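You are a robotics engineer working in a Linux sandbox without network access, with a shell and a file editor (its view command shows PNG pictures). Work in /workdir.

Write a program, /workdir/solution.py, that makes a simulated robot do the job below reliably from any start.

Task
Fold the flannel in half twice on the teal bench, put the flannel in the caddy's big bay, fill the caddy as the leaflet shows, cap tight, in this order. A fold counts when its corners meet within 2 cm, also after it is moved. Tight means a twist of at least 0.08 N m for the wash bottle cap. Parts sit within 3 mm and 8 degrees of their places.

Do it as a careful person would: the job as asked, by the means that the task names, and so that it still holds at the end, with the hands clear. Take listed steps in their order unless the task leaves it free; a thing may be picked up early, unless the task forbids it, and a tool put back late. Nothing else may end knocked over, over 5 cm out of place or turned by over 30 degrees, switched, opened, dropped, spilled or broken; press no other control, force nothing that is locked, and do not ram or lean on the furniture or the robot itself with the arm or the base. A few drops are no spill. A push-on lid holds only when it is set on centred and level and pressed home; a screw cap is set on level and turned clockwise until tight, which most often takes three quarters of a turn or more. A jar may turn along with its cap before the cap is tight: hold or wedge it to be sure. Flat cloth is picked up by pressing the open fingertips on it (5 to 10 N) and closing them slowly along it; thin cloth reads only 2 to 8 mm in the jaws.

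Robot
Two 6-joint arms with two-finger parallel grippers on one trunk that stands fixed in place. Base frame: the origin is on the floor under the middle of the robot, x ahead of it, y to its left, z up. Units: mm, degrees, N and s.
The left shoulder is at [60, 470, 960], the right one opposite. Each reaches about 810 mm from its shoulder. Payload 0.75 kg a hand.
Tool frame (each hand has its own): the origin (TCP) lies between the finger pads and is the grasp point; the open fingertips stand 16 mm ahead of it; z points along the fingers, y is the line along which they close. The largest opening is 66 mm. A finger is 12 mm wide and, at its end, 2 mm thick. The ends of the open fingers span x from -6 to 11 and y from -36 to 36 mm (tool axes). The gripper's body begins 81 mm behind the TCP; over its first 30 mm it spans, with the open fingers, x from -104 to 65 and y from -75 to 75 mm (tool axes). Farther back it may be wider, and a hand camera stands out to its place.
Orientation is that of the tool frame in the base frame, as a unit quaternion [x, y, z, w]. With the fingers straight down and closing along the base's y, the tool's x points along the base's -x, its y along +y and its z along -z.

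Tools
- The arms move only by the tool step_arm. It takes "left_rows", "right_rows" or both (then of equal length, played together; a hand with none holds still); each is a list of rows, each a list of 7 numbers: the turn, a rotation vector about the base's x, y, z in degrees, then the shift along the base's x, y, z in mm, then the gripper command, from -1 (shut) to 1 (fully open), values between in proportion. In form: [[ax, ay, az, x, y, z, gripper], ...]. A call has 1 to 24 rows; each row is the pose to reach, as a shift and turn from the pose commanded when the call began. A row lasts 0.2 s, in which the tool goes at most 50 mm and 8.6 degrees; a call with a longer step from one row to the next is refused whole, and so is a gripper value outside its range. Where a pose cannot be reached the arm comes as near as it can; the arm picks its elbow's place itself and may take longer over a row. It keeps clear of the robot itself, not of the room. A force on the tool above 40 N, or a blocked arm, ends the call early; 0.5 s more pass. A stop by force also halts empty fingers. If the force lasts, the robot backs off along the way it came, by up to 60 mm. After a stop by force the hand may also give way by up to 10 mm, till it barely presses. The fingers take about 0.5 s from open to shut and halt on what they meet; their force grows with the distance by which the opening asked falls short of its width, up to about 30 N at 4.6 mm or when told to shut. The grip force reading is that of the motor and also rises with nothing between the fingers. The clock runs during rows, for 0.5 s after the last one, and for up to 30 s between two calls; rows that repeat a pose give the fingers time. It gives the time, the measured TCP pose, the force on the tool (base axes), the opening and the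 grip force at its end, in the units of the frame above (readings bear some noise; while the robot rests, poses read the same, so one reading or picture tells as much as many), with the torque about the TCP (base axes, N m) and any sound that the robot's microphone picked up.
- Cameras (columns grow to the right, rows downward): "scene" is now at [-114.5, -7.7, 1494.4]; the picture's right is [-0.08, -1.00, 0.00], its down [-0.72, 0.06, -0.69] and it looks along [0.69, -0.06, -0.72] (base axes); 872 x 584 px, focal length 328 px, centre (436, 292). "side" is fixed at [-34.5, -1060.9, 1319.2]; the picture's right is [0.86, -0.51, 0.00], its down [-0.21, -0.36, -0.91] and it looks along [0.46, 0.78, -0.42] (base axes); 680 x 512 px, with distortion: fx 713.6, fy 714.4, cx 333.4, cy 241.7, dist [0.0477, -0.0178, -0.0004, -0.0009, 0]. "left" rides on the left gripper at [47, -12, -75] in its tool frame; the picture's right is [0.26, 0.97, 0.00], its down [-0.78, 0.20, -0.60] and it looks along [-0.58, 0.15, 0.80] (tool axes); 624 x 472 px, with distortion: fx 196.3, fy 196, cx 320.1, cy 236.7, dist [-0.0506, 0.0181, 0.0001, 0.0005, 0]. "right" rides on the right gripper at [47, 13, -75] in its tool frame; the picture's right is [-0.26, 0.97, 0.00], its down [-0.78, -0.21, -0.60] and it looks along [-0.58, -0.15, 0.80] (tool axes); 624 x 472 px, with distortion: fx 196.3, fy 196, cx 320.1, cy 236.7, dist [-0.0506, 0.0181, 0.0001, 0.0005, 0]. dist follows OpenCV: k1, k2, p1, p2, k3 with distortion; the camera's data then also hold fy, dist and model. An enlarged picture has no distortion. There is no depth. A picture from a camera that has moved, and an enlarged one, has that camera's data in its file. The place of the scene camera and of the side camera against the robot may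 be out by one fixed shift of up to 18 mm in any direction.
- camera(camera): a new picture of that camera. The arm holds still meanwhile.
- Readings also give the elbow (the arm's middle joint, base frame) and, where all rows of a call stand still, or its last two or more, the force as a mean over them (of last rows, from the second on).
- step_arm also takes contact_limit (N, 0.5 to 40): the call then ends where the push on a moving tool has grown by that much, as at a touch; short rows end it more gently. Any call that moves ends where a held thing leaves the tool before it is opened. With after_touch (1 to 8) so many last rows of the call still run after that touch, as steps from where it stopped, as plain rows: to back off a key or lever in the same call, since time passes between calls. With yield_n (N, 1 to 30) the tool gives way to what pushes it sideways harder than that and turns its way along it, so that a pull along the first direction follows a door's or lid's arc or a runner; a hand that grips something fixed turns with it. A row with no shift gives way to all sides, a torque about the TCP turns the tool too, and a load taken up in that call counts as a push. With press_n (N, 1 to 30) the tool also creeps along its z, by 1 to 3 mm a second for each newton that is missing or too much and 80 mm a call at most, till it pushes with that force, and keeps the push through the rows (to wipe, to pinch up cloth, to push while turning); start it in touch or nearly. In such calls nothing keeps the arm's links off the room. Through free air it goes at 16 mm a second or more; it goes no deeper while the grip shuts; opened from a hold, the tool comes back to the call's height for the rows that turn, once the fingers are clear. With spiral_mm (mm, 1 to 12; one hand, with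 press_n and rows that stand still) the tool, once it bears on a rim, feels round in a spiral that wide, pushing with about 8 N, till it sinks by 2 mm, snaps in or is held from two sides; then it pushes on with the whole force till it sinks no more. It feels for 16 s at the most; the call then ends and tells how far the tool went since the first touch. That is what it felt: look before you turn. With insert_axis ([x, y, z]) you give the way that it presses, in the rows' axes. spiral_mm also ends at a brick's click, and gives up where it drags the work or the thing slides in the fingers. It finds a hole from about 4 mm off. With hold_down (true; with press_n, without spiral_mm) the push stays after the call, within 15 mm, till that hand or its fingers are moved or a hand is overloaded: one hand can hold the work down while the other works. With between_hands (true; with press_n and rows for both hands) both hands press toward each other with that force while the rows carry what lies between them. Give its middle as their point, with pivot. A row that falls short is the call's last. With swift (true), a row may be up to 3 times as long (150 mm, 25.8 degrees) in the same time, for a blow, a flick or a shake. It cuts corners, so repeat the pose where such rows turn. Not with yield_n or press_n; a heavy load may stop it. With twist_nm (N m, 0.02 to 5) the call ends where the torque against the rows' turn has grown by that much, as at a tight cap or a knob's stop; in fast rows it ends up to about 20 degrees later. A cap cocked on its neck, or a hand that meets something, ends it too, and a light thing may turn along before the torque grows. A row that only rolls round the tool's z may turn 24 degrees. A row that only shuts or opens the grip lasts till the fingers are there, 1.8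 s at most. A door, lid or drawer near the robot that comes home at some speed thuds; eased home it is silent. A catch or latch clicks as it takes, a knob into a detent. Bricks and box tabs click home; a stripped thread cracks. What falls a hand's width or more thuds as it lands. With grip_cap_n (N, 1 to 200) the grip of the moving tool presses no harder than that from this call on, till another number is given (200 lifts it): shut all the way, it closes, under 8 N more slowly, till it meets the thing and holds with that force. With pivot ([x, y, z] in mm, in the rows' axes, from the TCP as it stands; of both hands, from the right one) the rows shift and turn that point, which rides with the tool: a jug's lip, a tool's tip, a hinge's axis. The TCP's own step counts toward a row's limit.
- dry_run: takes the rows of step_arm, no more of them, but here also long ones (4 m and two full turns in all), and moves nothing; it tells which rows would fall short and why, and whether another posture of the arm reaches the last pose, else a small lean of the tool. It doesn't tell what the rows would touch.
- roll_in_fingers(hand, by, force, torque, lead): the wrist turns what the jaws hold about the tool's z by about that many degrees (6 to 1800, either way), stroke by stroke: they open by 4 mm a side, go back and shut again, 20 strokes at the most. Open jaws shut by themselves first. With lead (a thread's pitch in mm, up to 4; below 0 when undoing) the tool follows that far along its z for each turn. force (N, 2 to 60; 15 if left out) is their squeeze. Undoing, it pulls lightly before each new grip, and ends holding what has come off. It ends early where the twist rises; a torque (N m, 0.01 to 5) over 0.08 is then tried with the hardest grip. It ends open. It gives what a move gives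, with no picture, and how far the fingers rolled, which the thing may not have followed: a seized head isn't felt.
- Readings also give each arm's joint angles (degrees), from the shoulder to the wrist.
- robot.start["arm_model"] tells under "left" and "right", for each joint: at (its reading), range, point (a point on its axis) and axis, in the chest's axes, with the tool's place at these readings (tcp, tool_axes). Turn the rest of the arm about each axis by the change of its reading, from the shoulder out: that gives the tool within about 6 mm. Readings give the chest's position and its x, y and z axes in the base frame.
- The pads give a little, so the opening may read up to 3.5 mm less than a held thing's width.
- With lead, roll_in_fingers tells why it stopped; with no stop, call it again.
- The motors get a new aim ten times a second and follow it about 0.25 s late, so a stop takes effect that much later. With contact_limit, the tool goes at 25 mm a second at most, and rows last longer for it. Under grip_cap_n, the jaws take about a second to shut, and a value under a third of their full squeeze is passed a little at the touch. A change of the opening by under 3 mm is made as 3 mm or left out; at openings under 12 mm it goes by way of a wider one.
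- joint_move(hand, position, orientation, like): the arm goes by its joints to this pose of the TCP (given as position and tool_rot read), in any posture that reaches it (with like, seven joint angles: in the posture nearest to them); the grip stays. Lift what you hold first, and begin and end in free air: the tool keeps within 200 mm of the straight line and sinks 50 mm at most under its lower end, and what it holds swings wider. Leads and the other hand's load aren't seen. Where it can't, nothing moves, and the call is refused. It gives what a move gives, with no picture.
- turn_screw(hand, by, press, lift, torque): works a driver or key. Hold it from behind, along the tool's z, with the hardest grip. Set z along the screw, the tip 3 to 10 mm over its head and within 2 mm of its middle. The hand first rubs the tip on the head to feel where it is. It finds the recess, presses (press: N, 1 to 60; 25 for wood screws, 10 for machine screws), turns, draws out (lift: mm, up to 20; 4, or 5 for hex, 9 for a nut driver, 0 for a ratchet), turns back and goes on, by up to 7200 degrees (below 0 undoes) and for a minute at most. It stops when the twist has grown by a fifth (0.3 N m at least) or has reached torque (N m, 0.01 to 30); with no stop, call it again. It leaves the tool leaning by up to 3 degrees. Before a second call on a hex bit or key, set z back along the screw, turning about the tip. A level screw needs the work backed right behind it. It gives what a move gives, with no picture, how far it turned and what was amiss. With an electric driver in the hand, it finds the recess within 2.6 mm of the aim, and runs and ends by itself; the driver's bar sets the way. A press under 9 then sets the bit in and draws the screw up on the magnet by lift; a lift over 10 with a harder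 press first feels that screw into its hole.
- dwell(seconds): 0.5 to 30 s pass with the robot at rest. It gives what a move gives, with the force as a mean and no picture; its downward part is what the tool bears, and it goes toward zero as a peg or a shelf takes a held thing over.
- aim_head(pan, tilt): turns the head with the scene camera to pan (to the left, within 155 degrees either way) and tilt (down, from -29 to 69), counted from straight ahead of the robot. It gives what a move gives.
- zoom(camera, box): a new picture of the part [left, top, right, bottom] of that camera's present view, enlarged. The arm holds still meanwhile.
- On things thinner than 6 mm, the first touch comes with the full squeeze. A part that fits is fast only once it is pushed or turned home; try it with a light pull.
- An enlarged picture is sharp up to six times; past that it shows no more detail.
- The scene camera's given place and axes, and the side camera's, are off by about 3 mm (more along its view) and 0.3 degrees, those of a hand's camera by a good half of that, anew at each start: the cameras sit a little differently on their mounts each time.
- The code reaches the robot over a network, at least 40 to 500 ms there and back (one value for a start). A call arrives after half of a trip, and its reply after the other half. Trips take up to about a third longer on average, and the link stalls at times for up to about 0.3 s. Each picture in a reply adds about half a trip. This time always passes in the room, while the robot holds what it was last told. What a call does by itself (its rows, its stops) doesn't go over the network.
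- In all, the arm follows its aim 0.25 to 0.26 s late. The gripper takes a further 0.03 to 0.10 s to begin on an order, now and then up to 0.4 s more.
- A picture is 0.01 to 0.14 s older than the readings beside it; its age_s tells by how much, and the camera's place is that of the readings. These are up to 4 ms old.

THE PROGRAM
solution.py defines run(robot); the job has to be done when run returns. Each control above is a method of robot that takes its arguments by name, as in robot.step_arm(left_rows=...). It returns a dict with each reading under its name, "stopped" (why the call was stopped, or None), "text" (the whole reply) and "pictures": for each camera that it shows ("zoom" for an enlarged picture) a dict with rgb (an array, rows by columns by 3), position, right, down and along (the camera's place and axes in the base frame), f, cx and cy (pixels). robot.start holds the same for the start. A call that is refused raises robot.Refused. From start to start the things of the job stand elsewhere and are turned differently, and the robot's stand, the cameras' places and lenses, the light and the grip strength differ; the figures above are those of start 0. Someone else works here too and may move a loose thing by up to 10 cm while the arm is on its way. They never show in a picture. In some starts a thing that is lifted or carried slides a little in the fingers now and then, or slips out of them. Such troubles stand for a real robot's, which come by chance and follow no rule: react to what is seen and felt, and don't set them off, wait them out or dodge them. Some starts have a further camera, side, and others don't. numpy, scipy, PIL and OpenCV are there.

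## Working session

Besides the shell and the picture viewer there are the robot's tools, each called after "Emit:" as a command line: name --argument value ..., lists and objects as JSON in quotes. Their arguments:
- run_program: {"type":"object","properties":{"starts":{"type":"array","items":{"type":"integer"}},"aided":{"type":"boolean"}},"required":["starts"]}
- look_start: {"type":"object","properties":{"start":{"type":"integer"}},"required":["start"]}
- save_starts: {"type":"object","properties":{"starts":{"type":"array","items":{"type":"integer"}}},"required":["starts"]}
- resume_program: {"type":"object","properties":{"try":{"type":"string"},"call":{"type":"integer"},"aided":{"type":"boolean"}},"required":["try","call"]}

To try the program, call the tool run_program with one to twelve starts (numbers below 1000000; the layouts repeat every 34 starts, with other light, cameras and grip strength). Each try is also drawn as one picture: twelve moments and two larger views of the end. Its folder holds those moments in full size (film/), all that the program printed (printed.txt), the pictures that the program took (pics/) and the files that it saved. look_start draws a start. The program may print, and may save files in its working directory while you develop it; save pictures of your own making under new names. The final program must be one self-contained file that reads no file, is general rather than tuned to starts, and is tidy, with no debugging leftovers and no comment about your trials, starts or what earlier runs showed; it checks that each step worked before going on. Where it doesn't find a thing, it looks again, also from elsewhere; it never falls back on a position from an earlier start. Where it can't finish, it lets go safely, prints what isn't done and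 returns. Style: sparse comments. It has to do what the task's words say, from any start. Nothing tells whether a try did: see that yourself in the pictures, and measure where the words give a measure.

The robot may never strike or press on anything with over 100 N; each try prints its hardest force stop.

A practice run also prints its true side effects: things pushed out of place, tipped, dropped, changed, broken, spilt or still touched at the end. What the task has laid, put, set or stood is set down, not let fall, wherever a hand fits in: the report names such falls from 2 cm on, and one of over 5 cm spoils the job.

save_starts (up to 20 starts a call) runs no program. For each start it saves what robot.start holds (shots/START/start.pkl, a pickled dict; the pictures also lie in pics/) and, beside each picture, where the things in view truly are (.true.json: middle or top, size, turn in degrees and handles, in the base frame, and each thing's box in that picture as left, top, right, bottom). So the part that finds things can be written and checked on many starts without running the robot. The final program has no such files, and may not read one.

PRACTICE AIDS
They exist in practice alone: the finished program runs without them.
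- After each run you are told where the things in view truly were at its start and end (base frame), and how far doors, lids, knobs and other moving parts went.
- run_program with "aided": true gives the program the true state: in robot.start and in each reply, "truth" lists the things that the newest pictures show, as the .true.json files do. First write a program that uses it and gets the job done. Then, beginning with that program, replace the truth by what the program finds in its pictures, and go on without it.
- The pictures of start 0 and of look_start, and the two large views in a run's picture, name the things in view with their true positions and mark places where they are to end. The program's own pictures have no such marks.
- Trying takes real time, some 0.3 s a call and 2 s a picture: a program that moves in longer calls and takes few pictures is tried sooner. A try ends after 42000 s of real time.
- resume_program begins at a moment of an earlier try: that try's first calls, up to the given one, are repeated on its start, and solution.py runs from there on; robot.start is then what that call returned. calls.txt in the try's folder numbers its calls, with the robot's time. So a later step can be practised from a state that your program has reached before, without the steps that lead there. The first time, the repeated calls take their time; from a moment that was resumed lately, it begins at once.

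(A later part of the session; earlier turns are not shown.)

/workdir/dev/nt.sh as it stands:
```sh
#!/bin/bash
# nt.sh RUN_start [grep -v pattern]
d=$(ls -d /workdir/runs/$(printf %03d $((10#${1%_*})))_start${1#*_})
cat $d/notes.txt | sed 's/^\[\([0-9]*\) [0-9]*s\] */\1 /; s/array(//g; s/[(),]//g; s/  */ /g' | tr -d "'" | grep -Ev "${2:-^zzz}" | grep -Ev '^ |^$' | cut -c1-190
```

```bash
cd /workdir && cat src/b_arm.py && cat src/f_flannel.py
```

```text
# ---------------------------------------------------------------- arms

JOINTS = [0, 1, 3, 4, 5, 6]
LINKS, REACH = 606.0, 597.0
WRIST = 200.0
TIP = 16.0
OPEN = 66.0
STIFFNESS = vec(250e3, 500e3, 400e3, 60e3, 150e3, 20e3)
# Unknowns of an arm: joint zeros, foot shift and turn, camera mount shift and turn, sag.
DOUBT = np.r_[[2 * DEG] * 6, 11, 11, 5, [0.35 * DEG] * 3, [0.5] * 3, [0.25 * DEG] * 3, [0.3 * DEG] * 2]


class Arm:
    """One arm, moved in the bench's frame. It learns how its readings differ from where it truly is."""

    def __init__(self, robot, side):
        self.robot, self.side, self.reply = robot, side, robot.start
        model = robot.start["arm_model"][side]
        chest = np.array(robot.start["chest position"], float)
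        self.home = np.radians(model["at"])[JOINTS]
        self.limits = np.radians(model["range"])[JOINTS]
        self.limits[2, 0] = 19 * DEG
        self.points = np.array(model["point"], float)[JOINTS] + chest
        self.axes = unit(np.array(model["axis"], float)[JOINTS])
        self.tool = pose(np.array(model["tcp"]) + chest, square_up(np.array(model["tool_axes"]).T))
        self.shoulder = self.points[1]
        self.error = np.zeros(len(DOUBT))
        self.error_cov = np.diag(DOUBT ** 2)
        self.sightings = []
        self.grip = 1.0
        self.take(robot.start)
        self.wide = View(robot.start["pictures"][side])
        self.mounts, self.lenses = [inv(self.read) @ self.wide.told], []
        self.lens = self.mounts[0]
        self.find_fingers(self.wide)
        self.rest()

    def _chain(self, q):
        R, t = np.eye(3), np.zeros(3)
        points, axes = np.zeros((6, 3)), np.zeros((6, 3))
        for j in range(6):
            points[j], axes[j] = R @ self.points[j] + t, R @ self.axes[j]
            turn = rot(axes[j] * (q[j] - self.home[j]))
            R, t = turn @ R, turn @ (t - points[j]) + points[j]
        T = pose(t, R) @ self.tool
        return T, np.r_[np.cross(axes, T[:3, 3] - points).T, axes.T], points

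    def _true(self, q, error=None):
        e = self.error if error is None else error
        T, J, points = self._chain(q)
        out = [norm((points[4] - points[j])[:2]) / 500 for j in (1, 2)]
        T, J, _ = self._chain(q + e[:6] + np.r_[0, e[18:20] * out, 0, 0, 0])
        foot = pose(self.shoulder + e[6:9], rot(e[9:12])) @ pose(-self.shoulder)
        return foot @ T, J

    def _solve(self, T, q, forward):
        """The joint angles, on from q, that come nearest to this pose."""
        (low, high), tried = self.limits.T, []
        for _ in range(30):
            now, J = forward(q)[:2]
            miss = gap(T, now) * vec(1, 1, 1, 200, 200, 200)
            tried.append((norm(miss), q))
            if norm(miss) < 0.01:
                break
            J = J * vec(1, 1, 1, 200, 200, 200)[:, None]
            for _ in range(3):
                step = np.linalg.solve(J.T @ J + 4 * np.eye(6), J.T @ miss)
                blocked = (q <= low) & (step < 0) | (q >= high) & (step > 0)
                if not blocked.any():
                    break
                J[:, blocked] = 0
            q = np.clip(q + step * 0.4 / max(np.abs(step).max(), 0.4), low, high)
        return min(tried, key=lambda pair: pair[0])[1]

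    def take(self, reply):
        self.reply = reply
        x, y, z, w = unit(self.value("tool_rot"))
        R = rot(unit(vec(x, y, z)) * 2 * np.arctan2(norm(vec(x, y, z)), w))
        self.read = pose(self.value("position"), R)
        self.q = self._solve(self.read, np.radians(self.value("joint angles"))[JOINTS], self._chain)

    def value(self, name):
        return np.array(self.reply[f"{self.side}_{name}"], float)

    @property
    def T(self):
        return self._true(self.q)[0] @ inv(self._chain(self.q)[0]) @ self.read

    @property
    def facing(self):
        return facing_of(self.aim)

    @property
    def roll(self):
        return wrap(self.facing - self.bearing(self.aim[:3, 3]))

    @property
    def width(self):
        return float(self.value("width"))

    def stretch(self, T):
        """How far beyond reach this tool pose lies (negative: within). Low down, the shoulder's range shortens it."""
        to = apply(T, (0, 0, -WRIST)) - self.shoulder - self.error[6:9]
        kink = 77.2 * DEG - self.limits[1, 1] - self.error[1] - np.arcsin(to[2] / norm(to))
        return norm(to) - min(REACH, LINKS * np.cos(max(kink, 0)))

    def bend(self, T):
        """By how many degrees the wrist is bent in this tool pose: in all, and downward."""
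        to = apply(T, (0, 0, -WRIST)) - self.shoulder
        rise = np.arcsin(to[2] / norm(to)) - np.arccos(min(norm(to) / LINKS, 1))
        along, under = (T[:3, 2] @ (toward(heading(to)) * np.cos(a) + UP * np.sin(a)) for a in (rise, rise - np.pi / 2))
        return np.degrees(np.arccos(along)), np.degrees(np.arctan2(under, along))

    def bearing(self, p):
        return heading(np.asarray(p)[:2] - self.shoulder[:2])

    # Seeing

    def _camera(self, q, error):
        return self._true(q, error)[0] @ self.lens @ pose(error[12:15], rot(error[15:18]))

    def _camera_slopes(self, q):
        T = self._camera(q, self.error)
        return T, np.stack([gap(self._camera(q, self.error + d), T) / d.sum()
                            for d in np.diag(DOUBT * 0.01)], 1)

    def camera_cov(self):
        H = self._camera_slopes(self.q)[1]
        return H @ self.error_cov @ H.T + spread(0.5, 0.15)

    def placed(self, view):
        view.tool = self.T
        view.T = view.tool @ self.lens @ pose(self.error[12:15], rot(self.error[15:18]))
        return view

    def look(self, around=None):
        """A picture from the hand, enlarged about these points if any are given."""
        if around is None:
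            picture = self.robot.camera(camera=self.side)["pictures"][self.side]
        else:
            box = self.placed(copy.copy(self.wide)).box_about(around)
            picture = self.robot.zoom(camera=self.side, box=box)["pictures"]["zoom"]
        view = View(picture)
        self.mounts = self.mounts[-30:] + [inv(self.read) @ view.told]
        self.read = view.told @ inv(mean_pose(self.mounts))
        self.q = self._solve(self.read, self.q, self._chain)
        self.placed(view)
        for side in (-1, 1):
            for part in FINGER:
                view.hide(apply(view.tool, (part + vec(0, self.width / 2, 0)) * vec(1, side, 1)))
        return view

    def find_fingers(self, view):
        lens = fit_fingers(view, mean_pose(self.mounts), self.width)
        if lens is not None:
            self.lenses.append(lens)
            self.lens = mean_pose(self.lenses)

    def learn(self, camera, cov):
        """Takes in that the camera, at the present joint readings, truly stands at this pose."""
        self.sightings.append((self.q.copy(), camera, np.linalg.inv(cov + spread(0.3, 0.08))))
        for _ in range(3):
            A, b = np.diag(DOUBT ** -2), -self.error / DOUBT ** 2
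            for q, seen, weight in self.sightings:
                T, H = self._camera_slopes(q)
                miss = gap(seen, T)
                weight = weight / (1 + (miss @ weight @ miss / 60 if _ else 0))
                A, b = A + H.T @ weight @ H, b + H.T @ weight @ miss
            self.error_cov = np.linalg.inv(A)
            self.error = self.error + self.error_cov @ b
        self.aim = self._true(self.goal)[0]

    # Moving

    def _lead(self, q):
        """How far each joint's command has to lead it: by its sag, by its friction on the side it moves to,
        and by what it gives under the tool's downward push."""
        T, J, points = self._chain(q)
        out = norm(((T[:3, 3] + points[4]) / 2 - self.shoulder)[:2])
        low = vec(-0.32, 0.1 - 0.0042 * out, -0.92, -0.04, -0.17, -0.2)
        high = vec(0.3, 0.28 - 0.0014 * out, -0.14, 0.08, 0.12, 0.25)
        return ((high + low) + self.trend * (high - low)) / 2 * DEG + self.bias - self.push * J[2] / STIFFNESS

    def rest(self):
        """Takes the arm to be held just where it is, as it is after a stop."""
        self.trend, self.bias, self.push, self.adrift = np.zeros(6), np.zeros(6), 0.0, True
        self.command, self.aim, self.goal = self._chain(self.q + self._lead(self.q))[0], self.T, self.q

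    def sync(self):
        """In free air: sets the commanded pose outright, if a stop has left it unknown, and bends a straight elbow."""
        if not self.adrift:
            return
        self.rest()
        T = self.commands([self.raised(self.aim, -99)])[0]
        half = rotvec_of(T[:3, :3]) / 2
        quaternion = np.r_[unit(half) * np.sin(norm(half)), np.cos(norm(half))]
        try:
            self.take(self.robot.joint_move(hand=self.side, position=T[:3, 3].tolist(), orientation=quaternion.tolist(),
                                             like=self.value("joint angles").tolist()))
        except self.robot.Refused:
            return self.rest()
        self.command, self.aim, self.goal, self.adrift = T, self.T, self.q, False

    def commands(self, path, trim=False):
        """The commands that take the tool along these poses. With trim, the last move's miss is made up for."""
        q, commands = self.q, []
        if path[-1][2, 3] > self.aim[2, 3] + 8:
            self.push = 0.0
        for T in path:
            goal = self._solve(T, q, self._true)
            trend = np.clip(self.trend + (goal - q) / (0.08 * DEG), -1, 1)
            if trim and not commands:
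                gain = np.where(trend * self.trend > 0, 1.0, 0.55) * vec(0.7, 0.7, 0.65, 0.45, 0.45, 0.45)
                self.bias = np.clip(self.bias + gain * (self.goal - q), -1.5 * DEG, 1.5 * DEG)
            self.bias = self.bias * np.exp(-np.abs(goal - q).max() / (40 * DEG))
            q, self.trend = goal, trend
            commands.append(self.holding(q))
        self.aim, self.goal = path[-1], q
        return commands

    def holding(self, q):
        aim = q + self._lead(q)
        aim[2] = max(aim[2], 15 * DEG)
        return self._chain(aim)[0]

    def follow(self, path, width=None, trim=False, **options):
        """Plays tool poses, one a row."""
        play({self: (self.commands(path, trim), self.grip_for(width))}, **options)

    def grip_for(self, width):
        return self.grip if width is None else np.clip(np.asarray(width) / 33 - 1, -1, 1)

    def go(self, *stops, **options):
        go({self: stops}, **options)

    def raised(self, T, height):
        """T lifted to at least this height over the bench, and drawn in if it has to be."""
        T = shifted(T, UP * max(BENCH + height - T[2, 3], 0))
        while self.stretch(T) > 0:
            T = shifted(T, -2 * toward(self.bearing(T[:3, 3])))
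        return T

    def arc(self, start, end, step=130.0):
        """Poses from start to end on an arc about the shoulder, so as to stay within reach and not wind the wrist up."""
        def unswung(T):
            way = self.bearing(T[:3, 3])
            turn = rot(UP * -way * DEG)
            roll = wrap(facing_of(T) - way)
            return vec(way, roll), pose(turn @ (T[:3, 3] - self.shoulder), rot(UP * -roll * DEG) @ turn @ T[:3, :3])

        (a, A), (b, B) = unswung(start), unswung(end)
        count = int(max(norm(end[:3, 3] - start[:3, 3]), 3 * abs(b - a)[1], 200 * norm(gap(B, A)[3:])) / step) + 1
        poses = []
        for s in np.linspace(0, 1, count + 1):
            (way, roll), T = (a + (b - a) * s) * DEG, nudged(A, gap(B, A) * s)
            poses.append(self.raised(pose(self.shoulder + rot(UP * way) @ T[:3, 3], rot(UP * (way + roll)) @ T[:3, :3]), -99))
        return poses[:-1] + [end]

    def swing(self, T, speed=230.0, **options):
        self.go(*self.arc(self.aim, T)[1:], speed=speed, **options)

    def settle(self, T, point=(0, 0, 0), within=0.8, depth=1.2, turn=1.0, tries=6):
        """Corrects the pose until this point of the tool lies so near to where T would have it."""
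        for left in range(tries, -1, -1):
            now = self.T
            miss, twist = apply(T, point) - apply(now, point), gap(T, now)[3:]
            near = norm(miss[:2]) <= within and abs(miss[2]) <= depth and norm(twist) <= turn * DEG
            note('   settle', miss, twist / DEG)  #dev
            if near or not left:
                return near
            R = rot(twist * np.clip(2 * norm(twist) / (turn * DEG) - 1, 0, 1)) @ now[:3, :3]
            miss[2] *= np.clip(2 * abs(miss[2]) / depth - 1, 0, 1)
            goal = pose(apply(now, point) + miss - R @ np.asarray(point, float), R)
            self.follow([goal], trim=True)

    def set_width(self, width, rows=1, **options):
        set_widths([self], width, rows, **options)


def play(moves, **options):
    """Sends commanded poses and grips, the same number for each arm."""
    arms = list(moves)
    count = len(moves[arms[0]][0])
    rows = {arm: [] for arm in arms}
    last = {arm: arm.command for arm in arms}
    for k in range(count):
        steps = {arm: gap(moves[arm][0][k], last[arm]) for arm in arms}
        parts = int(max(max(norm(d[:3]) / 49, norm(d[3:]) / (8.4 * DEG)) for d in steps.values())) + 1
        for arm in arms:
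            grip = np.broadcast_to(moves[arm][1], count)[k]
            rows[arm] += [(nudged(last[arm], steps[arm] * (i + 1) / parts), grip) for i in range(parts)]
            last[arm] = moves[arm][0][k]
    for first in range(0, len(rows[arms[0]]), 24):
        call = {}
        for arm in arms:
            batch = [(gap(T, arm.command), grip) for T, grip in rows[arm][first:first + 24]]
            call[f"{arm.side}_rows"] = [[float(v) for v in (*np.degrees(d[3:]), *d[:3], grip)] for d, grip in batch]
        reply = arms[0].robot.step_arm(**call, **options)
        stop = reply["stopped"] or next((name for name in reply if "out of reach" in name), None)
        for arm in arms:
            arm.take(reply)
            arm.command, arm.grip = rows[arm][first:first + 24][-1]
            if norm(gap(arm.command, arm.read) * vec(1, 1, 1, 200, 200, 200)) > 70:
                stop = stop or f"the {arm.side} hand did not get there"
        if stop:
            for arm in arms:
                arm.rest()
            raise Stopped(stop)


def go(stops, speed=200.0, width=None, trim=False, **options):
    """Moves each arm in straight lines through its tool poses, in step, easing out at the last."""
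    paths = {arm: [arm.aim] for arm in stops}
    legs = list(zip(*stops.values()))
    for leg in legs:
        steps = {arm: gap(T, paths[arm][-1]) for arm, T in zip(stops, leg)}
        shift, turn = (max(norm(d[part]) for d in steps.values()) for part in (slice(3), slice(3, 6)))
        count = int(max(shift / (0.2 * speed), turn / (min(7.5, speed / 15) * DEG))) + 1
        shares = np.arange(1, count + 1) / count
        if leg is legs[-1] and max(shift, 200 * turn) / count > 10:
            shares = np.r_[shares[:-1], 1 - 0.4 / count, 1 - 0.12 / count, 1 - 0.02 / count, 1]
        for arm, path in paths.items():
            path += [nudged(path[-1], steps[arm] * s) for s in shares]
    play({arm: (arm.commands(path[1:], trim), arm.grip_for(width)) for arm, path in paths.items()}, **options)


def set_widths(arms, width, rows=1, **options):
    """Moves the fingers, over so many rows, with the arms still."""
    play({arm: ([arm.command] * rows, np.linspace(arm.grip, arm.grip_for(width), rows + 1)[1:])
          for arm in arms}, **options)
# ---------------------------------------------------------------- seeing the flannel

HALF = 151.5
SQUARE = np.array([[-1, 1, 0], [-1, -1, 0], [1, -1, 0], [1, 1, 0]], float)


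def redness(view):
    way, strength, _ = tones(view)
    return strength * np.cos(way * DEG)


def cream(view, near):
    """How much each pixel looks like one of the flannel's cream lines."""
    way, _, light = tones(view)
    red, ridge = redness(view), light - cv2.GaussianBlur(light, (0, 0), 7 * view.scale(near))
    return (np.clip(np.minimum(red - 0.24, 0.66 - red) / 0.08, 0, 1) * np.clip(ridge / 0.12, 0, 1)
            * (way < -12) * ~view.hidden).astype(np.float32)


def flannel_points(view, low, high, height, least=0.45, step=1.0):
    """The points of the bench's plan that the flannel covers within these bounds."""
    plan = Plan(low, high, step)
    red, valid = plan.warp(view, BENCH + height, redness(view))
    labels, count = ndimage.label(closed(ndimage.binary_opening((red > least) & valid), 7 / step))
    sizes = np.bincount(labels.ravel())[1:]
    points = plan.xy[labels == sizes.argmax() + 1] if count else np.zeros((0, 2))
    return np.c_[points, np.full(len(points), BENCH)]


class Outline:
    """The flannel's outline: its pose, half sizes, and corners from near left round by near right."""

    def __init__(self, points):
        middle, size, turn = cv2.minAreaRect(points[:, :2].astype(np.float32))
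        local = apply(inv(flat_pose(*middle, wrap(turn, 90))), points)
        self.points, self.half = points, np.ptp(local, axis=0) / 2
        self.corners = points[(local @ SQUARE.T).argmax(0)]

    @property
    def yaw(self):
        near_left, near_right, far_right, far_left = self.corners
        return heading(far_left + far_right - near_left - near_right + np.cross(near_left + far_left - near_right - far_right, UP))

    @property
    def T(self):
        return flat_pose(*self.corners.mean(0)[:2], self.yaw)

    def measures(self, short, long, within):
        return np.abs(2 * np.sort(self.half[:2]) - (short, long)).max() < within

    def complete(self):
        """Makes up, from the other three, a corner of the open flannel whose tip is hidden."""
        excess = self.corners.T @ (1, -1, 1, -1)
        for k in (0, 2):
            if excess @ unit(self.corners[k - 2] - self.corners[k]) > 3:
                self.corners[k] -= excess


def laid_on(ends, marks, T):
    """The level pose that lays two ends, which have the pose T within it, on these marks."""
    ends = apply(T, ends)
    turn = flat_pose(0, 0, heading(marks[0] - marks[1]) - heading(ends[0] - ends[1]), 0)
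    return pose(marks.mean(0)) @ turn @ pose(-ends.mean(0))


def corner_in(view, guess, ahead, inward, height, inset, within):
    """Where the near edge and a side edge meet, going by their first centimetres; None if that does not show."""
    span = 40 + max(within, 30)
    points = flannel_points(view, guess - span, guess + span, height, step=0.7)
    if len(points) < 1000:
        return None
    a, b = points @ ahead, points @ inward
    tip = (a + b).argmin()
    near, side = a[np.abs(b - b[tip] - inset) < 6].min(), b[np.abs(a - a[tip] - 18) < 10].min()
    corner = ahead * near + inward * side + UP * BENCH
    beside = corner + UP * height + np.array([inset * inward - 4 * ahead, 18 * ahead - 4 * inward])
    return corner if norm(corner - guess) < within and view.sees(view.project(beside)).all() else None


class Pattern:
    """The open flannel's corners and cream lines in its own frame. They show where a layer lies, either side up."""

    def __init__(self, view, outline):
        self.T = outline.T
        plan = Plan(outline.corners.min(0), outline.corners.max(0), 2.5)
        lines = plan.xy[plan.warp(view, BENCH + 2, cream(view, outline.T[:3, 3]))[0] > 0.6]
        self.corners = apply(inv(self.T), outline.corners)
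        self.lines = apply(inv(self.T), np.c_[lines, np.full(len(lines), BENCH)])
        across = apply(inv(self.T), outline.points)
        across = across[np.abs(across[:, 0]) < 8, 1]
        self.middles = np.array([[0, across.max(), 0], [0, across.min(), 0]])

    def patch(self, low, high):
        lines = self.lines[((self.lines[:, :2] > low) & (self.lines[:, :2] < high)).all(1)]
        return lines[::len(lines) // 400 + 1]

    def find(self, view, guess, low, high, reach=22.0):
        """The pose, near guess, of the flat patch between these bounds, and how much of its lines shows there."""
        points = apply(guess, self.patch(low, high))
        middle = points.mean(0)
        like = cv2.GaussianBlur(cream(view, middle), (0, 0), 1.5 * view.scale(middle))
        best, step = np.zeros(3), vec(reach, reach, 8 * DEG)
        for count in (6, 2, 2, 2, 2):
            step = step / count
            draws = best + lattice((-count,) * 3, (count,) * 3, 1) * step
            turned = (points - middle)[:, :2] @ (1, 1j) * np.exp(1j * draws[:, 2:]) + draws[:, :2] @ [[1], [1j]]
            pixels = view.project(middle + np.stack([turned.real, turned.imag, np.zeros(turned.shape)], -1))
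            scores = (view.pick(like, pixels) * view.sees(pixels, 0)).mean(1)
            best = draws[scores.argmax()]
        return pose(middle + np.r_[best[:2], 0], rot(UP * best[2])) @ pose(-middle) @ guess, float(scores.max())
```

```bash
cd /workdir && cat src/m_bench.py && cat dev/harness.py && cat build.py
```

```text
# ---------------------------------------------------------------- getting to know the bench

class Bench:
    """The two arms and the scene camera, brought into one frame by way of the caddy."""

    def __init__(self, robot):
        self.robot = robot
        self.hands = self.left, self.right = Arm(robot, "left"), Arm(robot, "right")
        self.scene_fix = np.eye(4)
        self.caddy = self.area = self.leaflet = None

    def scene(self, around=None):
        """A scene picture, enlarged about these points if any are given."""
        if around is None:
            view = self.wide = View(self.robot.camera(camera="scene")["pictures"]["scene"])
        else:
            self.wide.T = self.scene_fix @ self.wide.told
            view = View(self.robot.zoom(camera="scene", box=self.wide.box_about(around))["pictures"]["zoom"])
        view.T = self.scene_fix @ view.told
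        return view

    def rise(self, arm, height):
        for _ in range(3):
            with suppress(Stopped):
                if arm.aim[2, 3] < BENCH + height - 10:
                    arm.go(arm.raised(arm.aim, height))
            arm.sync()

    def park(self, arm):
        side = np.sign(arm.shoulder[1])
        target = hand_pose(arm.shoulder + vec(270, -20 * side, 80), 0)
        self.rise(arm, 170)
        if norm(gap(target, arm.T)[:3]) > 40:
            arm.swing(target)

    def park_both(self):
        for arm in self.hands:
            self.park(arm)

    def find_caddy(self):
        """Finds the caddy with the scene camera; the first sight of it fixes that camera's place."""
        self.park_both()
        for pan, tilt in ((-4, 49), (-4, 58), (-25, 49), (20, 49), (-4, 40)):
            first = self.caddy is None
            doubt = vec(12, 12, 11, 0.35 * DEG, 0.35 * DEG, 2 * DEG) if first else vec(8, 8, 1, 0.2 * DEG, 0.2 * DEG, 2 * DEG)
            self.robot.aim_head(pan=pan, tilt=tilt)
            score, rough = spot_caddy(self.scene())
            if score < 0.25:
                continue
            fit = fit_caddy(self.scene(apply(rough, OUTLINE * 1.12)), rough, np.diag(doubt ** 2))
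            note('survey', score, fit.share, fit.count, fit.T[:3, 3], rotvec_of(fit.T[:3, :3]) / DEG)  #dev
            if fit.share > (0.55 if first else 0.4):
                self.caddy = flat_pose(*fit.T[:2, 3], heading(fit.T[:3, 0]))
                if first:
                    self.scene_fix, self.area = self.caddy @ inv(fit.T), self.caddy[:3, 3].copy()
                    self.wide.T = self.scene_fix @ self.wide.told
                if self.leaflet is None:
                    self.leaflet = spot_leaflet(self.wide, self.caddy)
                if self.leaflet is not None:
                    return
        raise Trouble("the caddy and its leaflet were not found")

    def follow_caddy(self, view):
        """Brings the caddy's place up to date from a scene view, or else looks for it anew."""
        fit = fit_caddy(view, self.caddy, np.diag(vec(4, 4, 1, 0.2 * DEG, 0.2 * DEG, 1.5 * DEG) ** 2))
        note('follow', fit.share, fit.count, gap(fit.T, self.caddy) / vec(1, 1, 1, DEG, DEG, DEG))  #dev
        if fit.share < 0.55:
            return self.find_caddy()
        self.caddy = flat_pose(*fit.T[:2, 3], heading(fit.T[:3, 0]))

    def sight(self, arm, view):
        """Corrects an arm's model, and the view, by the caddy in its picture."""
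        M = lever(self.caddy[:3, 3] - view.eye)
        fit = fit_caddy(view, self.caddy, M @ arm.camera_cov() @ M.T)
        camera = self.caddy @ inv(fit.T) @ view.T
        note('sight', arm.side, fit.share, fit.count, gap(camera, view.T) / vec(1, 1, 1, DEG, DEG, DEG))  #dev
        if fit.share < 0.55 or fit.count < 120:
            return False
        M = lever(view.eye - self.caddy[:3, 3])
        arm.learn(camera, M @ np.linalg.inv(fit.info + 1e-6 * np.eye(6)) @ M.T)
        view.T = camera
        return True

    def calibrate(self, arm):
        middle = apply(self.caddy, (-30, 0, 0))
        way, far = arm.bearing(middle), norm((middle - arm.shoulder)[:2])
        good = 0
        for swing, back, height, turn, lean in ((0, 140, 190, 0, 0), (16, 170, 140, 25, 0), (-16, 60, 140, -25, 20),
                                                (0, 230, 130, 0, 25), (8, 40, 150, 45, -8), (-8, 120, 220, -10, 0)):
            p = arm.shoulder + toward(way + swing) * min(far - back, 540 + 2 * lean)
            p[2] = BENCH + height
            facing = heading(middle - p)
            arm.swing(hand_pose(p, way + np.clip(wrap(facing - way) + turn, -70, 70), lean, way + swing))
            view = arm.look()
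            arm.find_fingers(view)
            good += self.sight(arm, view)
            if good == 5:
                break
        return good >= 3

    def get_ready(self):
        self.find_caddy()
        for arm in self.hands:
            for _ in range(3):
                if self.calibrate(arm):
                    break
                self.find_caddy()
            else:
                raise Trouble(f"the {arm.side} hand could not make out the caddy")
            self.park(arm)
        checkpoint(self, 'cal')  #dev
# ---- dev harness (never in the final file)
import pickle, time, base64, zlib, traceback
np.set_printoptions(linewidth=200, suppress=True, precision=2)
_NOTES = []
class Logged:
    def __init__(s, robot, first=0):
        s._r = robot; s.n = first; s.start = robot.start; s.Refused = robot.Refused; s.log = [(first, 'start', {}, s._slim(robot.start))]
        s.truth = {}; s._truth(robot.start); s.clock = robot.start.get('clock', 0)
    def _truth(s, r):
        t = r.get('truth')
        if t: s.last_truth = t
    def _slim(s, r):
        r = dict(r); r['pictures'] = {k: {a: b for a, b in p.items() if a != 'rgb'} for k, p in (r.get('pictures') or {}).items()}
        return r
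    def __getattr__(s, name):
        f = getattr(s._r, name)
        def call(**kw):
            r = f(**kw); s.n += 1; s.log.append((s.n, name, kw, s._slim(r))); s._truth(r); s.clock = r.get('clock', s.clock)
            if r.get('stopped'): note('STOP', r['stopped'])
            if 'heard' in r.get('text', ''): note('SOUND', [l for l in r['text'].split('\n') if 'heard' in l])
            return r
        return call
_ROBOT = [None]
def note(*a):
    r = _ROBOT[0]
    line = ('[%d %.0fs] ' % (r.n, r.clock) if r else '') + ' '.join(('%.2f' % x) if isinstance(x, float) else str(x) for x in a)
    _NOTES.append(line)
    if r is None: print(line)
    else:
        with open('notes.txt', 'a') as f: f.write(line + '\n')
KEPT = ('Part', 'Solid', 'Pattern')
def _plain(o):
    if isinstance(o, View): return ('__view__', {k: v for k, v in o.__dict__.items() if k not in ('rgb', 'hidden')})
    if type(o).__name__ in KEPT: return ('__obj__', type(o).__name__, _plain(o.__dict__))
    if isinstance(o, dict): return {k: _plain(v) for k, v in o.items() if k not in ('robot', 'pictures', 'dev_at')}
    if type(o) in (list, tuple): return type(o)(_plain(v) for v in o)
    if type(o).__name__ == 'Arm': return ('__arm__', o.side)
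    return o
def checkpoint(job, name):
    if _ROBOT[0] is None: return
    st = dict(call=job.robot.n, job=_plain(job.__dict__), left=_plain(job.left.__dict__), right=_plain(job.right.__dict__))
    pickle.dump(st, open('ck_%s.pkl' % name, 'wb')); note('CHECKPOINT', name)
def restore(robot, st):
    job = Job.__new__(Job); arms = {side: Arm.__new__(Arm) for side in ('left', 'right')}
    def back(o):
        if type(o) is tuple and len(o) > 1 and isinstance(o[0], str):
            if o[0] == '__arm__': return arms[o[1]]
            if o[0] == '__view__':
                v = View.__new__(View); v.__dict__.update(o[1]); v.hidden = np.zeros(v.size[::-1].astype(int), bool); return v
            if o[0] == '__obj__':
                c = globals()[o[1]]; v = c.__new__(c); v.__dict__.update(back(o[2])); return v
        if isinstance(o, dict): return {k: back(v) for k, v in o.items()}
        if type(o) in (list, tuple): return type(o)(back(v) for v in o)
        return o
    for side, a in arms.items(): a.adrift = False; a.push = 0.0; a.__dict__.update(back(st[side])); a.robot = robot; a.limits[2, 0] = 19 * DEG
    job.__dict__.update(back(st['job'])); job.robot = robot
    job.__dict__.setdefault('area', job.caddy[:3, 3].copy())
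    if isinstance(job.leaflet, Solid): job.leaflet = inv(job.leaflet.back) @ pose((-87, 0, 0))
    job.__dict__.setdefault('load', None)
    job.__dict__.setdefault('parts', [Part(name) for name in KINDS for _ in range(2 if name == 'adapter' else 1)])
    job.__dict__.setdefault('pattern', None); job.hands = job.left, job.right
    for p in job.parts: p.__dict__.setdefault('upset', False)
    return job
def keep(name, **things):
    pickle.dump(_plain(things), open('%s.pkl' % name, 'wb'))
def keep_view(view, **more):
    if _ROBOT[0] is None: return
    d = dict(view.__dict__); d['hidden'] = zlib.compress(np.packbits(d['hidden']).tobytes()); d['jpg'] = cv2.imencode('.png', d.pop('rgb'))[1]
    pickle.dump(dict(view=('__view__', d), truth=_ROBOT[0].__dict__.get('last_truth'), **_plain(more)), open('view_%03d.pkl' % _ROBOT[0].n, 'wb'))
def true_thing(robot, name):
    return [t for t in robot.__dict__.get('last_truth', []) if t['name'] == name]
def run(robot):
    st = pickle.loads(zlib.decompress(base64.b64decode(STATE))) if STATE else None
    robot = Logged(robot, st['call'] if st else 0); _ROBOT[0] = robot; t0 = time.time()
    try:
        experiment(restore(robot, st) if st else Job(robot))
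    except Exception:
        note(traceback.format_exc()); print(traceback.format_exc()[-150:])
    note('END wall', time.time() - t0, 'cpu', time.process_time())
    pickle.dump(robot.log, open('log.pkl', 'wb'))
def tip_height(arm):
    return min(apply(arm.T, (x, y * arm.width / 2, TIP))[2] for x in (-2, 10) for y in (-1, 1)) - BENCH
def cloth_note(job, view, what, **more):
    keep_view(view, what=what, **more)
    f = true_thing(job.robot, 'flannel'); c = true_thing(job.robot, 'record care caddy')
    if c: job.off = np.r_[job.caddy[:2, 3] - c[0]['centre'][:2], 0]
    if not f: return
    P = np.array(f[0]['own_corners']) + getattr(job, 'off', 0) - UP * BENCH
    D = np.linalg.norm(P[:, None] - P[None], axis=2)
    note('   TRUE', what, np.round(P).astype(int).tolist(), 'top', f[0]['top_z'] - BENCH, 'AB %.0f DC %.0f max %.0f' % (D[0, 3], D[1, 2], D.max()))
def _stopped(self, *a):
    Exception.__init__(self, *a); note('STOPPED', *a)
Stopped.__init__ = _stopped
#!/usr/bin/env python3
"""build.py final | build.py exp/x.py [checkpoint.pkl]"""
import sys, glob, re, base64, zlib, pickle
parts = [open(f).read().rstrip('\n') for f in sorted(glob.glob('/workdir/src/[a-y]_*.py'))]
if sys.argv[1] == 'final':
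    text = '\n\n\n'.join(parts + [open('/workdir/src/z_main.py').read()])
    text = '\n'.join(l for l in text.split('\n') if not l.rstrip().endswith('#dev'))
else:
    state = ''
    if len(sys.argv) > 2:
        raw = open(sys.argv[2], 'rb').read(); state = base64.b64encode(zlib.compress(raw)).decode()
        print('resume at call', pickle.loads(raw)['call'])
    text = '\n\n\n'.join(parts + [open('/workdir/dev/harness.py').read(), 'STATE = %r' % state, open(sys.argv[1]).read()])
compile(text, 'solution.py', 'exec')
open('/workdir/solution.py', 'w').write(text); print(len(text.split('\n')), 'lines')
```

```bash
cd /workdir/dev && for r in 110_62 112_62 113_62; do echo == $r; ./nt.sh $r 'press|outline|line|settle|CHECK|END' | cut -c1-220; done
```

```text
== 110_62
80 TRUE flannel [[601 -23 1] [298 -28 1] [296 -29 3] [597 -18 4]] top 16.00 AB 7 DC 3 max 305
87 LAYERS pinched bottom 286 top 285 A-B [ 4. -4. -3.] D-C [ 3. 2. -2.] top 19.00 w 50.80 50.40 10.10 11.10
89 LAYERS pinched bottom 269 top 266 A-B [ 5. -5. -3.] D-C [ 2. 2. -2.] top 23.00 w 33.20 32.40 11.30 11.20
90 tips [np.float6410.695251696854257 np.float649.844543448236664]
91 LAYERS pinched bottom 269 top 267 A-B [ 4. -5. -3.] D-C [ 2. 2. -2.] top 29.00 w 32.80 35.20 -5.40 -4.10
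93 LAYERS pinched bottom 270 top 267 A-B [ 5. -5. -3.] D-C [ 2. 2. -2.] top 31.00 w 20.00 20.00 -3.70 -3.70
95 LAYERS pinched bottom 243 top 240 A-B [ 5. -9. -3.] D-C [ 2. 1. -2.] top 32.00 w 3.20 5.60 -0.10 -0.40
97 TRUE lifted [[448 -25 10] [426 -17 44] [423 -21 44] [453 -17 20]] top 181.00 AB 14 DC 5 max 42
107 TRUE flannel [[530 -21 1] [496 -12 1] [492 -18 1] [525 -14 4]] top 24.00 AB 9 DC 7 max 38
== 112_62
80 TRUE flannel [[601 -23 1] [298 -28 1] [296 -29 3] [597 -18 4]] top 16.00 AB 7 DC 3 max 305
89 tips [left [1.47 1.2 4.02] right [ 0.48 -1.07 2.54]]
91 LAYERS pinched bottom 280 top 277 A-B [ 5. -4. -3.] D-C [ 2. 1. -2.] top 17.00 w 30.00 30.40 9.80 10.70
94 tips [left [-0.33 -1.02 13.95] np.float6410.137094911568738 right [-1.62 -0.27 10.82] np.float648.19577353048021]
95 LAYERS pinched bottom 284 top 281 A-B [ 5. -5. -3.] D-C [ 2. 2. -2.] top 19.00 w 29.20 29.60 -5.30 -4.10
99 LAYERS pinched bottom 265 top 267 A-B [-2. -9. -3.] D-C [ 0. 0. -2.] top 20.00 w 1.60 2.00 0.40 -0.30
103 TRUE lifted [[439 -34 17] [427 -18 19] [426 -16 21] [450 -19 25]] top 172.00 AB 20 DC 3 max 25
113 TRUE flannel [[527 -32 1] [522 -12 1] [471 -20 1] [520 -25 4]] top 28.00 AB 10 DC 52 max 57
== 113_62
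80 TRUE flannel [[601 -23 1] [298 -28 1] [296 -29 3] [597 -18 4]] top 16.00 AB 7 DC 3 max 305
89 tips [left [1.61 1.28 3.93] right [ 0.82 -0.83 2.67]]
91 LAYERS pinched bottom 278 top 275 A-B [ 5. -4. -3.] D-C [ 2. 2. -2.] top 18.00 w 29.60 29.20 9.80 11.20
92 tips [left [-0.35 -0.74 14.16] np.float6410.329592864969413 right [-1.83 -0.34 11.55] np.float648.943592292658536]
93 LAYERS pinched bottom 285 top 282 A-B [ 5. -5. -3.] D-C [ 2. 2. -2.] top 19.00 w 32.00 30.40 -4.70 -3.50
95 LAYERS pinched bottom 268 top 268 A-B [ 0. -11. -3.] D-C [ 0. 1. -2.] top 20.00 w 1.60 2.40 0.60 -0.30
97 TRUE lifted [[450 -35 16] [431 -16 17] [428 -16 20] [455 -21 23]] top 171.00 AB 16 DC 4 max 29
99 TRUE lifted [[568 -28 9] [553 -17 12] [548 -18 14] [574 -14 20]] top 165.00 AB 19 DC 5 max 27
101 TRUE half [[552 -31 1] [544 -10 1] [531 -17 1] [549 -19 3]] top 128.00 AB 13 DC 15 max 25
103 TRUE half [[547 -30 1] [539 -9 1] [526 -17 1] [543 -19 6]] top 80.00 AB 13 DC 15 max 25
105 TRUE half [[526 -28 1] [523 -7 1] [513 -13 1] [521 -17 7]] top 24.00 AB 13 DC 12 max 21
112 TRUE flannel [[527 -28 1] [523 -7 1] [513 -13 1] [522 -18 6]] top 23.00 AB 12 DC 12 max 21
```

```bash
cd /workdir/dev && cat corners.py | head -30; python3 corners.py 104_42 104_50 104_59 104_107 104_75 104_61 104_37 104_35 | cut -c1-200
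```

```text
"""corners.py RUN_start ...: true corners relative to B, in the cloth's frame (p: outward along fold-1 direction, q: outward along fold-2 direction, z)"""
from lib import *
import re,ast
for spec in sys.argv[1:]:
    r,s=spec.split('_'); d=run_dir(int(r),int(s)); print('==',spec)
    for f in sorted(glob.glob(d+'/view_*.pkl')):
        k=pickle.load(open(f,'rb'))
        if k.get('what') not in ('flannel','packet','unrolled','pressed','patted','look'): continue
        t=[t for t in k.get('truth') or [] if t['name']=='flannel']
        if not t: continue
        t=t[0]; A,D,C,B=P=np.array(t['own_corners']); c=np.array(t['centre'])
        if norm(A-B)>150: continue
        if norm(B-C)>150:
            q=unit((B-C)*(1,1,0)); p=np.cross(q,UP); p*=np.sign(p@((B+C)/2-c))
            print(f[-7:-4],'%-9s'%k['what'],'A-B',np.round([(A-B)@p,(A-B)@q,A[2]-B[2]]).astype(int),' D-C',np.round([(D-C)@p,-(D-C)@q,D[2]-C[2]]).astype(int))
        else:
            e=unit((P.mean(0)-c)*(1,1,0)); p=rot(UP*-45*DEG)@e; q=rot(UP*45*DEG)@e
            F=np.array([p,q,UP]); Dm=np.linalg.norm(P[:,None]-P[None],axis=2); D2=np.linalg.norm((P[:,None]-P[None])[...,:2],axis=2)
            print(f[-7:-4],'%-9s'%k['what'],*[n+str(np.round(F@(X-B)).astype(int)).replace('[','[ ').replace('  ',' ').ljust(15) for n,X in zip('ADC',(A,D,C))],'zB %.0f max %.0f (2d %.0f)'%(B[2]-BENCH,Dm.max(),D2.max()))
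== 104_42
077 unrolled  A-B [-3 -2 15]  D-C [-10  -9  16]
082 flannel   A-B [-3 -2 15]  D-C [-10  -9  16]
094 flannel   A-B [-2  0 13]  D-C [-9 -7 16]
124 unrolled  A[ 3 1 2]        D[ -4 8 4]       C[ -1 -6 13]     zB 1 max 17 (2d 14)
129 flannel   A[ 3 1 2]        D[ -4 8 4]       C[ -1 -6 13]     zB 1 max 17 (2d 14)
130 packet    A[ 3 1 2]        D[ -4 8 4]       C[ -1 -6 13]     zB 1 max 17 (2d 14)
147 packet    A[ 4 2 2]        D[ -4 8 4]       C[ -1 -7 13]     zB 1 max 18 (2d 15)
151 patted    A[ 4 1 1]        D[ -4 6 3]       C[ 0 -8 4]       zB 1 max 15 (2d 15)
158 packet    A[ 3 1 2]        D[ -4 7 3]       C[ -1 -7 12]     zB 1 max 18 (2d 15)
175 packet    A[ 4 1 2]        D[ -4 8 3]       C[ 0 -7 12]      zB 1 max 18 (2d 15)
193 pressed   A[ 3 2 2]        D[ -4 8 4]       C[ -2 -4 6]      zB 1 max 12 (2d 12)
201 packet    A[ 5 5 2]        D[ -2 8 4]       C[  2 -11 11]    zB 9 max 21 (2d 19)
211 packet    A[ 5 4 2]        D[ -3 4 4]       C[ -1 -8 11]     zB 9 max 16 (2d 13)
215 patted    A[ 5 4 2]        D[ -4 4 4]       C[ 0 -6 4]       zB 9 max 11 (2d 11)
222 packet    A[ 5 4 2]        D[ -3 4 4]       C[ 0 -8 11]      zB 9 max 16 (2d 13)
415 packet    A[ 6 3 2]        D[ -2 4 4]       C[ 0 -9 11]      zB 9 max 16 (2d 13)
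== 104_50
054 unrolled  A-B [ 8 -3  5]  D-C [-5 -6 16]
059 flannel   A-B [ 8 -3  5]  D-C [-5 -6 16]
071 flannel   A-B [8 0 6]  D-C [-5 -5 15]
102 unrolled  A[ 7 3 1]        D[ 0 15 2]       C[ 3 1 14]       zB 1 max 19 (2d 15)
107 flannel   A[ 7 3 1]        D[ 0 15 2]       C[ 3 1 14]       zB 1 max 19 (2d 15)
108 packet    A[ 7 3 1]        D[ 0 15 2]       C[ 3 1 14]       zB 1 max 19 (2d 15)
125 packet    A[ 7 4 1]        D[ 0 17 2]       C[ 4 3 14]       zB 1 max 19 (2d 17)
129 patted    A[ 7 4 2]        D[ 0 17 1]       C[ 3 6 5]        zB 0 max 17 (2d 17)
136 packet    A[ 7 3 1]        D[ 0 16 2]       C[ 3 2 14]       zB 1 max 18 (2d 16)
153 packet    A[ 7 4 1]        D[ 0 17 2]       C[ 3 4 14]       zB 1 max 18 (2d 17)
170 pressed   A[ 8 4 1]        D[ 1 17 1]       C[ 4 5 5]        zB 1 max 17 (2d 17)
178 packet    A[ 9 4 1]        D[ -1 22 2]      C[ 4 5 12]       zB 9 max 22 (2d 22)
186 packet    A[ 9 4 1]        D[ -2 16 2]      C[ 4 5 12]       zB 9 max 16 (2d 16)
190 patted    A[ 9 4 1]        D[ -1 16 3]      C[ 5 6 9]        zB 8 max 17 (2d 16)
197 packet    A[ 8 4 1]        D[ -3 16 1]      C[ 4 6 11]       zB 9 max 17 (2d 16)
418 packet    A[ 8 4 1]        D[ -1 16 1]      C[ 5 6 11]       zB 9 max 16 (2d 16)
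== 104_59
066 unrolled  A-B [-5  4  6]  D-C [  0 -12  14]
071 flannel   A-B [-5  4  6]  D-C [  0 -12  14]
083 flannel   A-B [-7  7  7]  D-C [  0 -11  12]
113 unrolled  A[ -2 5 0]       D[ 0 11 1]       C[ -1 2 14]      zB 1 max 16 (2d 11)
118 flannel   A[ -2 5 0]       D[ 0 11 1]       C[ -1 2 14]      zB 1 max 16 (2d 11)
119 packet    A[ -2 5 0]       D[ 0 11 1]       C[ -1 2 14]      zB 1 max 16 (2d 11)
136 packet    A[ -2 5 0]       D[ 0 10 1]       C[ 0 0 14]       zB 1 max 17 (2d 10)
140 patted    A[ -2 5 1]       D[ 1 10 3]       C[ 0 3 6]        zB 0 max 11 (2d 10)
147 packet    A[ -1 5 0]       D[ 1 10 1]       C[ 1 1 14]       zB 1 max 16 (2d 10)
164 packet    A[ -2 5 0]       D[ 0 10 1]       C[ 0 0 16]       zB 1 max 18 (2d 10)
181 pressed   A[ -2 5 0]       D[ -1 10 2]      C[ 0 3 6]        zB 1 max 10 (2d 10)
189 packet    A[ 2 5 2]        D[ 3 5 3]        C[ 3 -7 14]      zB 9 max 17 (2d 12)
197 packet    A[ 2 3 1]        D[ 3 3 3]        C[ 3 -4 14]      zB 9 max 15 (2d 7)
201 patted    A[ 1 2 1]        D[ 3 2 3]        C[ 2 -4 10]      zB 9 max 11 (2d 6)
208 packet    A[ 1 2 1]        D[ 3 2 3]        C[ 2 -5 14]      zB 9 max 15 (2d 7)
397 packet    A[ 1 2 1]        D[ 3 2 3]        C[ 2 -5 14]      zB 9 max 15 (2d 7)
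== 104_107
074 unrolled  A-B [1 1 9]  D-C [-6 -9 16]
079 flannel   A-B [1 1 9]  D-C [-6 -9 16]
091 flannel   A-B [-1  4  8]  D-C [-6 -8 15]
121 unrolled  A[ 1 4 1]        D[ -2 13 3]      C[ -2 2 17]      zB 1 max 18 (2d 13)
126 flannel   A[ 1 4 1]        D[ -2 13 3]      C[ -2 2 17]      zB 1 max 18 (2d 13)
127 packet    A[ 1 4 1]        D[ -2 13 3]      C[ -2 2 17]      zB 1 max 18 (2d 13)
144 packet    A[ 2 6 1]        D[ -1 14 3]      C[ -1 3 17]      zB 1 max 18 (2d 14)
148 patted    A[ 2 6 1]        D[ -1 14 0]      C[ 0 7 4]        zB 1 max 14 (2d 14)
155 packet    A[ 2 6 1]        D[ -1 14 2]      C[ 0 5 13]       zB 1 max 14 (2d 14)
172 packet    A[ 2 6 1]        D[ -1 15 2]      C[ 0 8 10]       zB 1 max 15 (2d 15)
189 pressed   A[ 2 6 1]        D[ -1 15 1]      C[ -1 10 5]      zB 1 max 15 (2d 15)
197 packet    A[ 4 4 1]        D[ 1 17 2]       C[ 2 15 9]       zB 9 max 18 (2d 17)
207 packet    A[ 4 3 1]        D[ 2 14 2]       C[ 2 14 10]      zB 9 max 17 (2d 14)
211 patted    A[ 4 4 1]        D[ -1 13 3]      C[ 2 11 14]      zB 8 max 18 (2d 13)
218 packet    A[ 4 4 1]        D[ -1 14 1]      C[ 2 14 10]      zB 9 max 17 (2d 14)
431 packet    A[ 4 4 1]        D[ -1 14 1]      C[ 2 14 10]      zB 9 max 17 (2d 14)
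== 104_75
071 unrolled  A-B [ 3 -1  6]  D-C [-7 -8 17]
076 flannel   A-B [ 3 -1  6]  D-C [-7 -8 17]
088 flannel   A-B [1 2 5]  D-C [-8 -5 16]
137 unrolled  A[ 2 1 2]        D[ -3 9 2]       C[ 3 -5 17]      zB 1 max 21 (2d 15)
144 flannel   A[ 2 1 2]        D[ -3 9 2]       C[ 3 -5 17]      zB 1 max 21 (2d 15)
145 packet    A[ 2 1 2]        D[ -3 9 2]       C[ 3 -5 17]      zB 1 max 21 (2d 15)
162 packet    A[ 3 1 2]        D[ -2 10 2]      C[ 4 -5 17]      zB 1 max 22 (2d 16)
166 patted    A[ 3 1 1]        D[ -1 9 1]       C[ 4 -1 4]       zB 1 max 12 (2d 12)
173 packet    A[ 3 1 2]        D[ -2 9 2]       C[ 4 -5 16]      zB 1 max 21 (2d 15)
192 packet    A[ 2 1 2]        D[ -2 10 2]      C[ 3 -5 17]      zB 1 max 22 (2d 16)
210 pressed   A[ 2 2 1]        D[ -2 8 2]       C[ 3 -3 6]       zB 1 max 13 (2d 12)
218 packet    A[ 2 7 2]        D[ -2 11 2]      C[ 4 -7 15]      zB 9 max 23 (2d 18)
227 packet    A[ 5 -2 3]       D[ -1 0 4]       C[ 0 1 27]       zB 9 max 27 (2d 6)
231 patted    A[ 5 -1 0]       D[ -1 0 2]       C[ -6 -2 7]      zB 9 max 13 (2d 11)
238 packet    A[ 6 0 2]        D[ -3 1 7]       C[ -1 -7 14]     zB 9 max 16 (2d 10)
440 packet    A[ 6 0 2]        D[ -3 0 7]       C[ -1 -7 14]     zB 9 max 16 (2d 10)
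== 104_61
060 unrolled  A-B [2 0 7]  D-C [ 0 -8 12]
065 flannel   A-B [2 0 7]  D-C [ 0 -8 12]
079 flannel   A-B [1 3 7]  D-C [ 1 -8 12]
109 unrolled  A[ 3 3 2]        D[ -2 9 2]       C[ -15 -1 21]    zB 1 max 26 (2d 18)
114 flannel   A[ 3 3 2]        D[ -2 9 2]       C[ -15 -1 21]    zB 1 max 26 (2d 18)
115 packet    A[ 3 3 2]        D[ -2 9 2]       C[ -15 -1 21]    zB 1 max 26 (2d 18)
132 packet    A[ 3 3 2]        D[ -2 10 2]      C[ -15 -2 21]    zB 1 max 26 (2d 18)
136 patted    A[ 4 4 2]        D[ 0 10 2]       C[ -13  9  3]    zB 1 max 18 (2d 18)
143 packet    A[ 3 3 2]        D[ -1 10 2]      C[ -13  9  9]    zB 1 max 19 (2d 17)
160 packet    A[ 3 3 2]        D[ -1 9 2]       C[ -14  7 14]    zB 1 max 21 (2d 18)
178 pressed   A[ 2 4 2]        D[ 0 9 2]        C[ -5 0 10]      zB 1 max 13 (2d 10)
186 packet    A[ 1 11 0]       D[ 0 12 2]       C[ -2 0 14]      zB 9 max 18 (2d 12)
194 packet    A[ 2 8 0]        D[ 0 9 2]        C[ -6 3 15]      zB 9 max 18 (2d 10)
198 patted    A[ 3 7 2]        D[ 1 7 3]        C[ -4 4 7]       zB 9 max 9 (2d 8)
205 packet    A[ 3 8 2]        D[ 0 8 3]        C[ -5 3 15]      zB 9 max 16 (2d 9)
397 packet    A[ 2 8 2]        D[ 0 8 3]        C[ -6 3 15]      zB 9 max 16 (2d 9)
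== 104_37
073 unrolled  A-B [-5 -5 16]  D-C [ -8 -18  15]
078 flannel   A-B [-5 -5 16]  D-C [ -8 -18  15]
091 flannel   A-B [-3 -1 14]  D-C [-10 -16  15]
150 unrolled  A[ 3 0 2]        D[ -11  3 12]    C[  3 -17 20]    zB 1 max 26 (2d 24)
157 flannel   A[ 3 0 2]        D[ -11  3 12]    C[  3 -17 20]    zB 1 max 26 (2d 24)
158 packet    A[ 3 0 2]        D[ -11  3 12]    C[  3 -17 20]    zB 1 max 26 (2d 24)
175 packet    A[ 3 1 2]        D[ -12  4 12]    C[  4 -16 19]    zB 1 max 26 (2d 25)
179 patted    A[ 3 1 2]        D[ -10  3 10]    C[ 3 -5 8]       zB 1 max 16 (2d 16)
186 packet    A[ 3 1 2]        D[ -12  4 12]    C[  4 -11 17]    zB 1 max 22 (2d 21)
207 packet    A[ 3 0 2]        D[ -12  4 12]    C[  3 -10 17]    zB 1 max 20 (2d 20)
226 packet    A[ 3 1 2]        D[ -11  4 12]    C[ 4 -9 17]      zB 1 max 20 (2d 20)
243 pressed   A[ 3 0 1]        D[ -1 8 1]       C[ 5 -6 9]       zB 1 max 17 (2d 16)
251 packet    A[ 5 4 2]        D[ -1 5 7]       C[ 9 -9 10]      zB 9 max 17 (2d 17)
261 packet    A[ 5 4 2]        D[ 0 4 7]        C[ 6 -7 11]      zB 9 max 14 (2d 13)
265 patted    A[ 5 4 1]        D[ 4 4 3]        C[ 10 -13  4]    zB 9 max 19 (2d 19)
272 packet    A[ 5 4 1]        D[ 0 4 4]        C[ 7 -8 9]       zB 9 max 15 (2d 14)
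458 packet    A[ 5 4 1]        D[ 0 4 3]        C[ 7 -8 9]       zB 9 max 15 (2d 14)
== 104_35
076 unrolled  A-B [-7 -1 16]  D-C [-19 -12  16]
081 flannel   A-B [-7 -1 16]  D-C [-19 -12  16]
096 flannel   A-B [-6  2 15]  D-C [-21 -13  12]
146 packet    A[ 7 5 1]        D[ -3 15 0]      C[ 3 1 4]        zB 9 max 15 (2d 15)
131 unrolled  A[ 3 6 1]        D[ -15 21  0]    C[ -4 4 15]      zB 2 max 26 (2d 26)
136 flannel   A[ 3 6 1]        D[ -15 21  0]    C[ -4 4 14]      zB 2 max 26 (2d 26)
137 packet    A[ 3 6 1]        D[ -15 21  0]    C[ -4 4 14]      zB 2 max 26 (2d 26)
157 packet    A[ 3 8 1]        D[ -14 23  0]    C[ -4 10 12]     zB 2 max 27 (2d 27)
161 patted    A[ 3 7 0]        D[ -9 24 0]      C[ -4 11 4]      zB 1 max 25 (2d 25)
168 packet    A[ 3 8 2]        D[ -12 23  0]    C[ -4 11 11]     zB 1 max 26 (2d 26)
186 packet    A[ 3 7 1]        D[ -12 24 -1]    C[ -3 10 12]     zB 2 max 27 (2d 27)
205 pressed   A[ 2 8 1]        D[ -12 24 -1]    C[ -4 9 7]       zB 2 max 27 (2d 27)
213 packet    A[ 5 11 0]       D[ -11 35  0]    C[ 3 13 8]       zB 9 max 36 (2d 36)
221 packet    A[ 8 3 0]        D[ -2 14 0]      C[ 3 12 18]      zB 9 max 22 (2d 14)
225 patted    A[ 8 3 0]        D[ -3 15 0]      C[ 2 4 0]        zB 9 max 15 (2d 15)
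232 packet    A[ 7 5 1]        D[ -3 14 0]      C[ 3 0 4]        zB 9 max 15 (2d 15)
```

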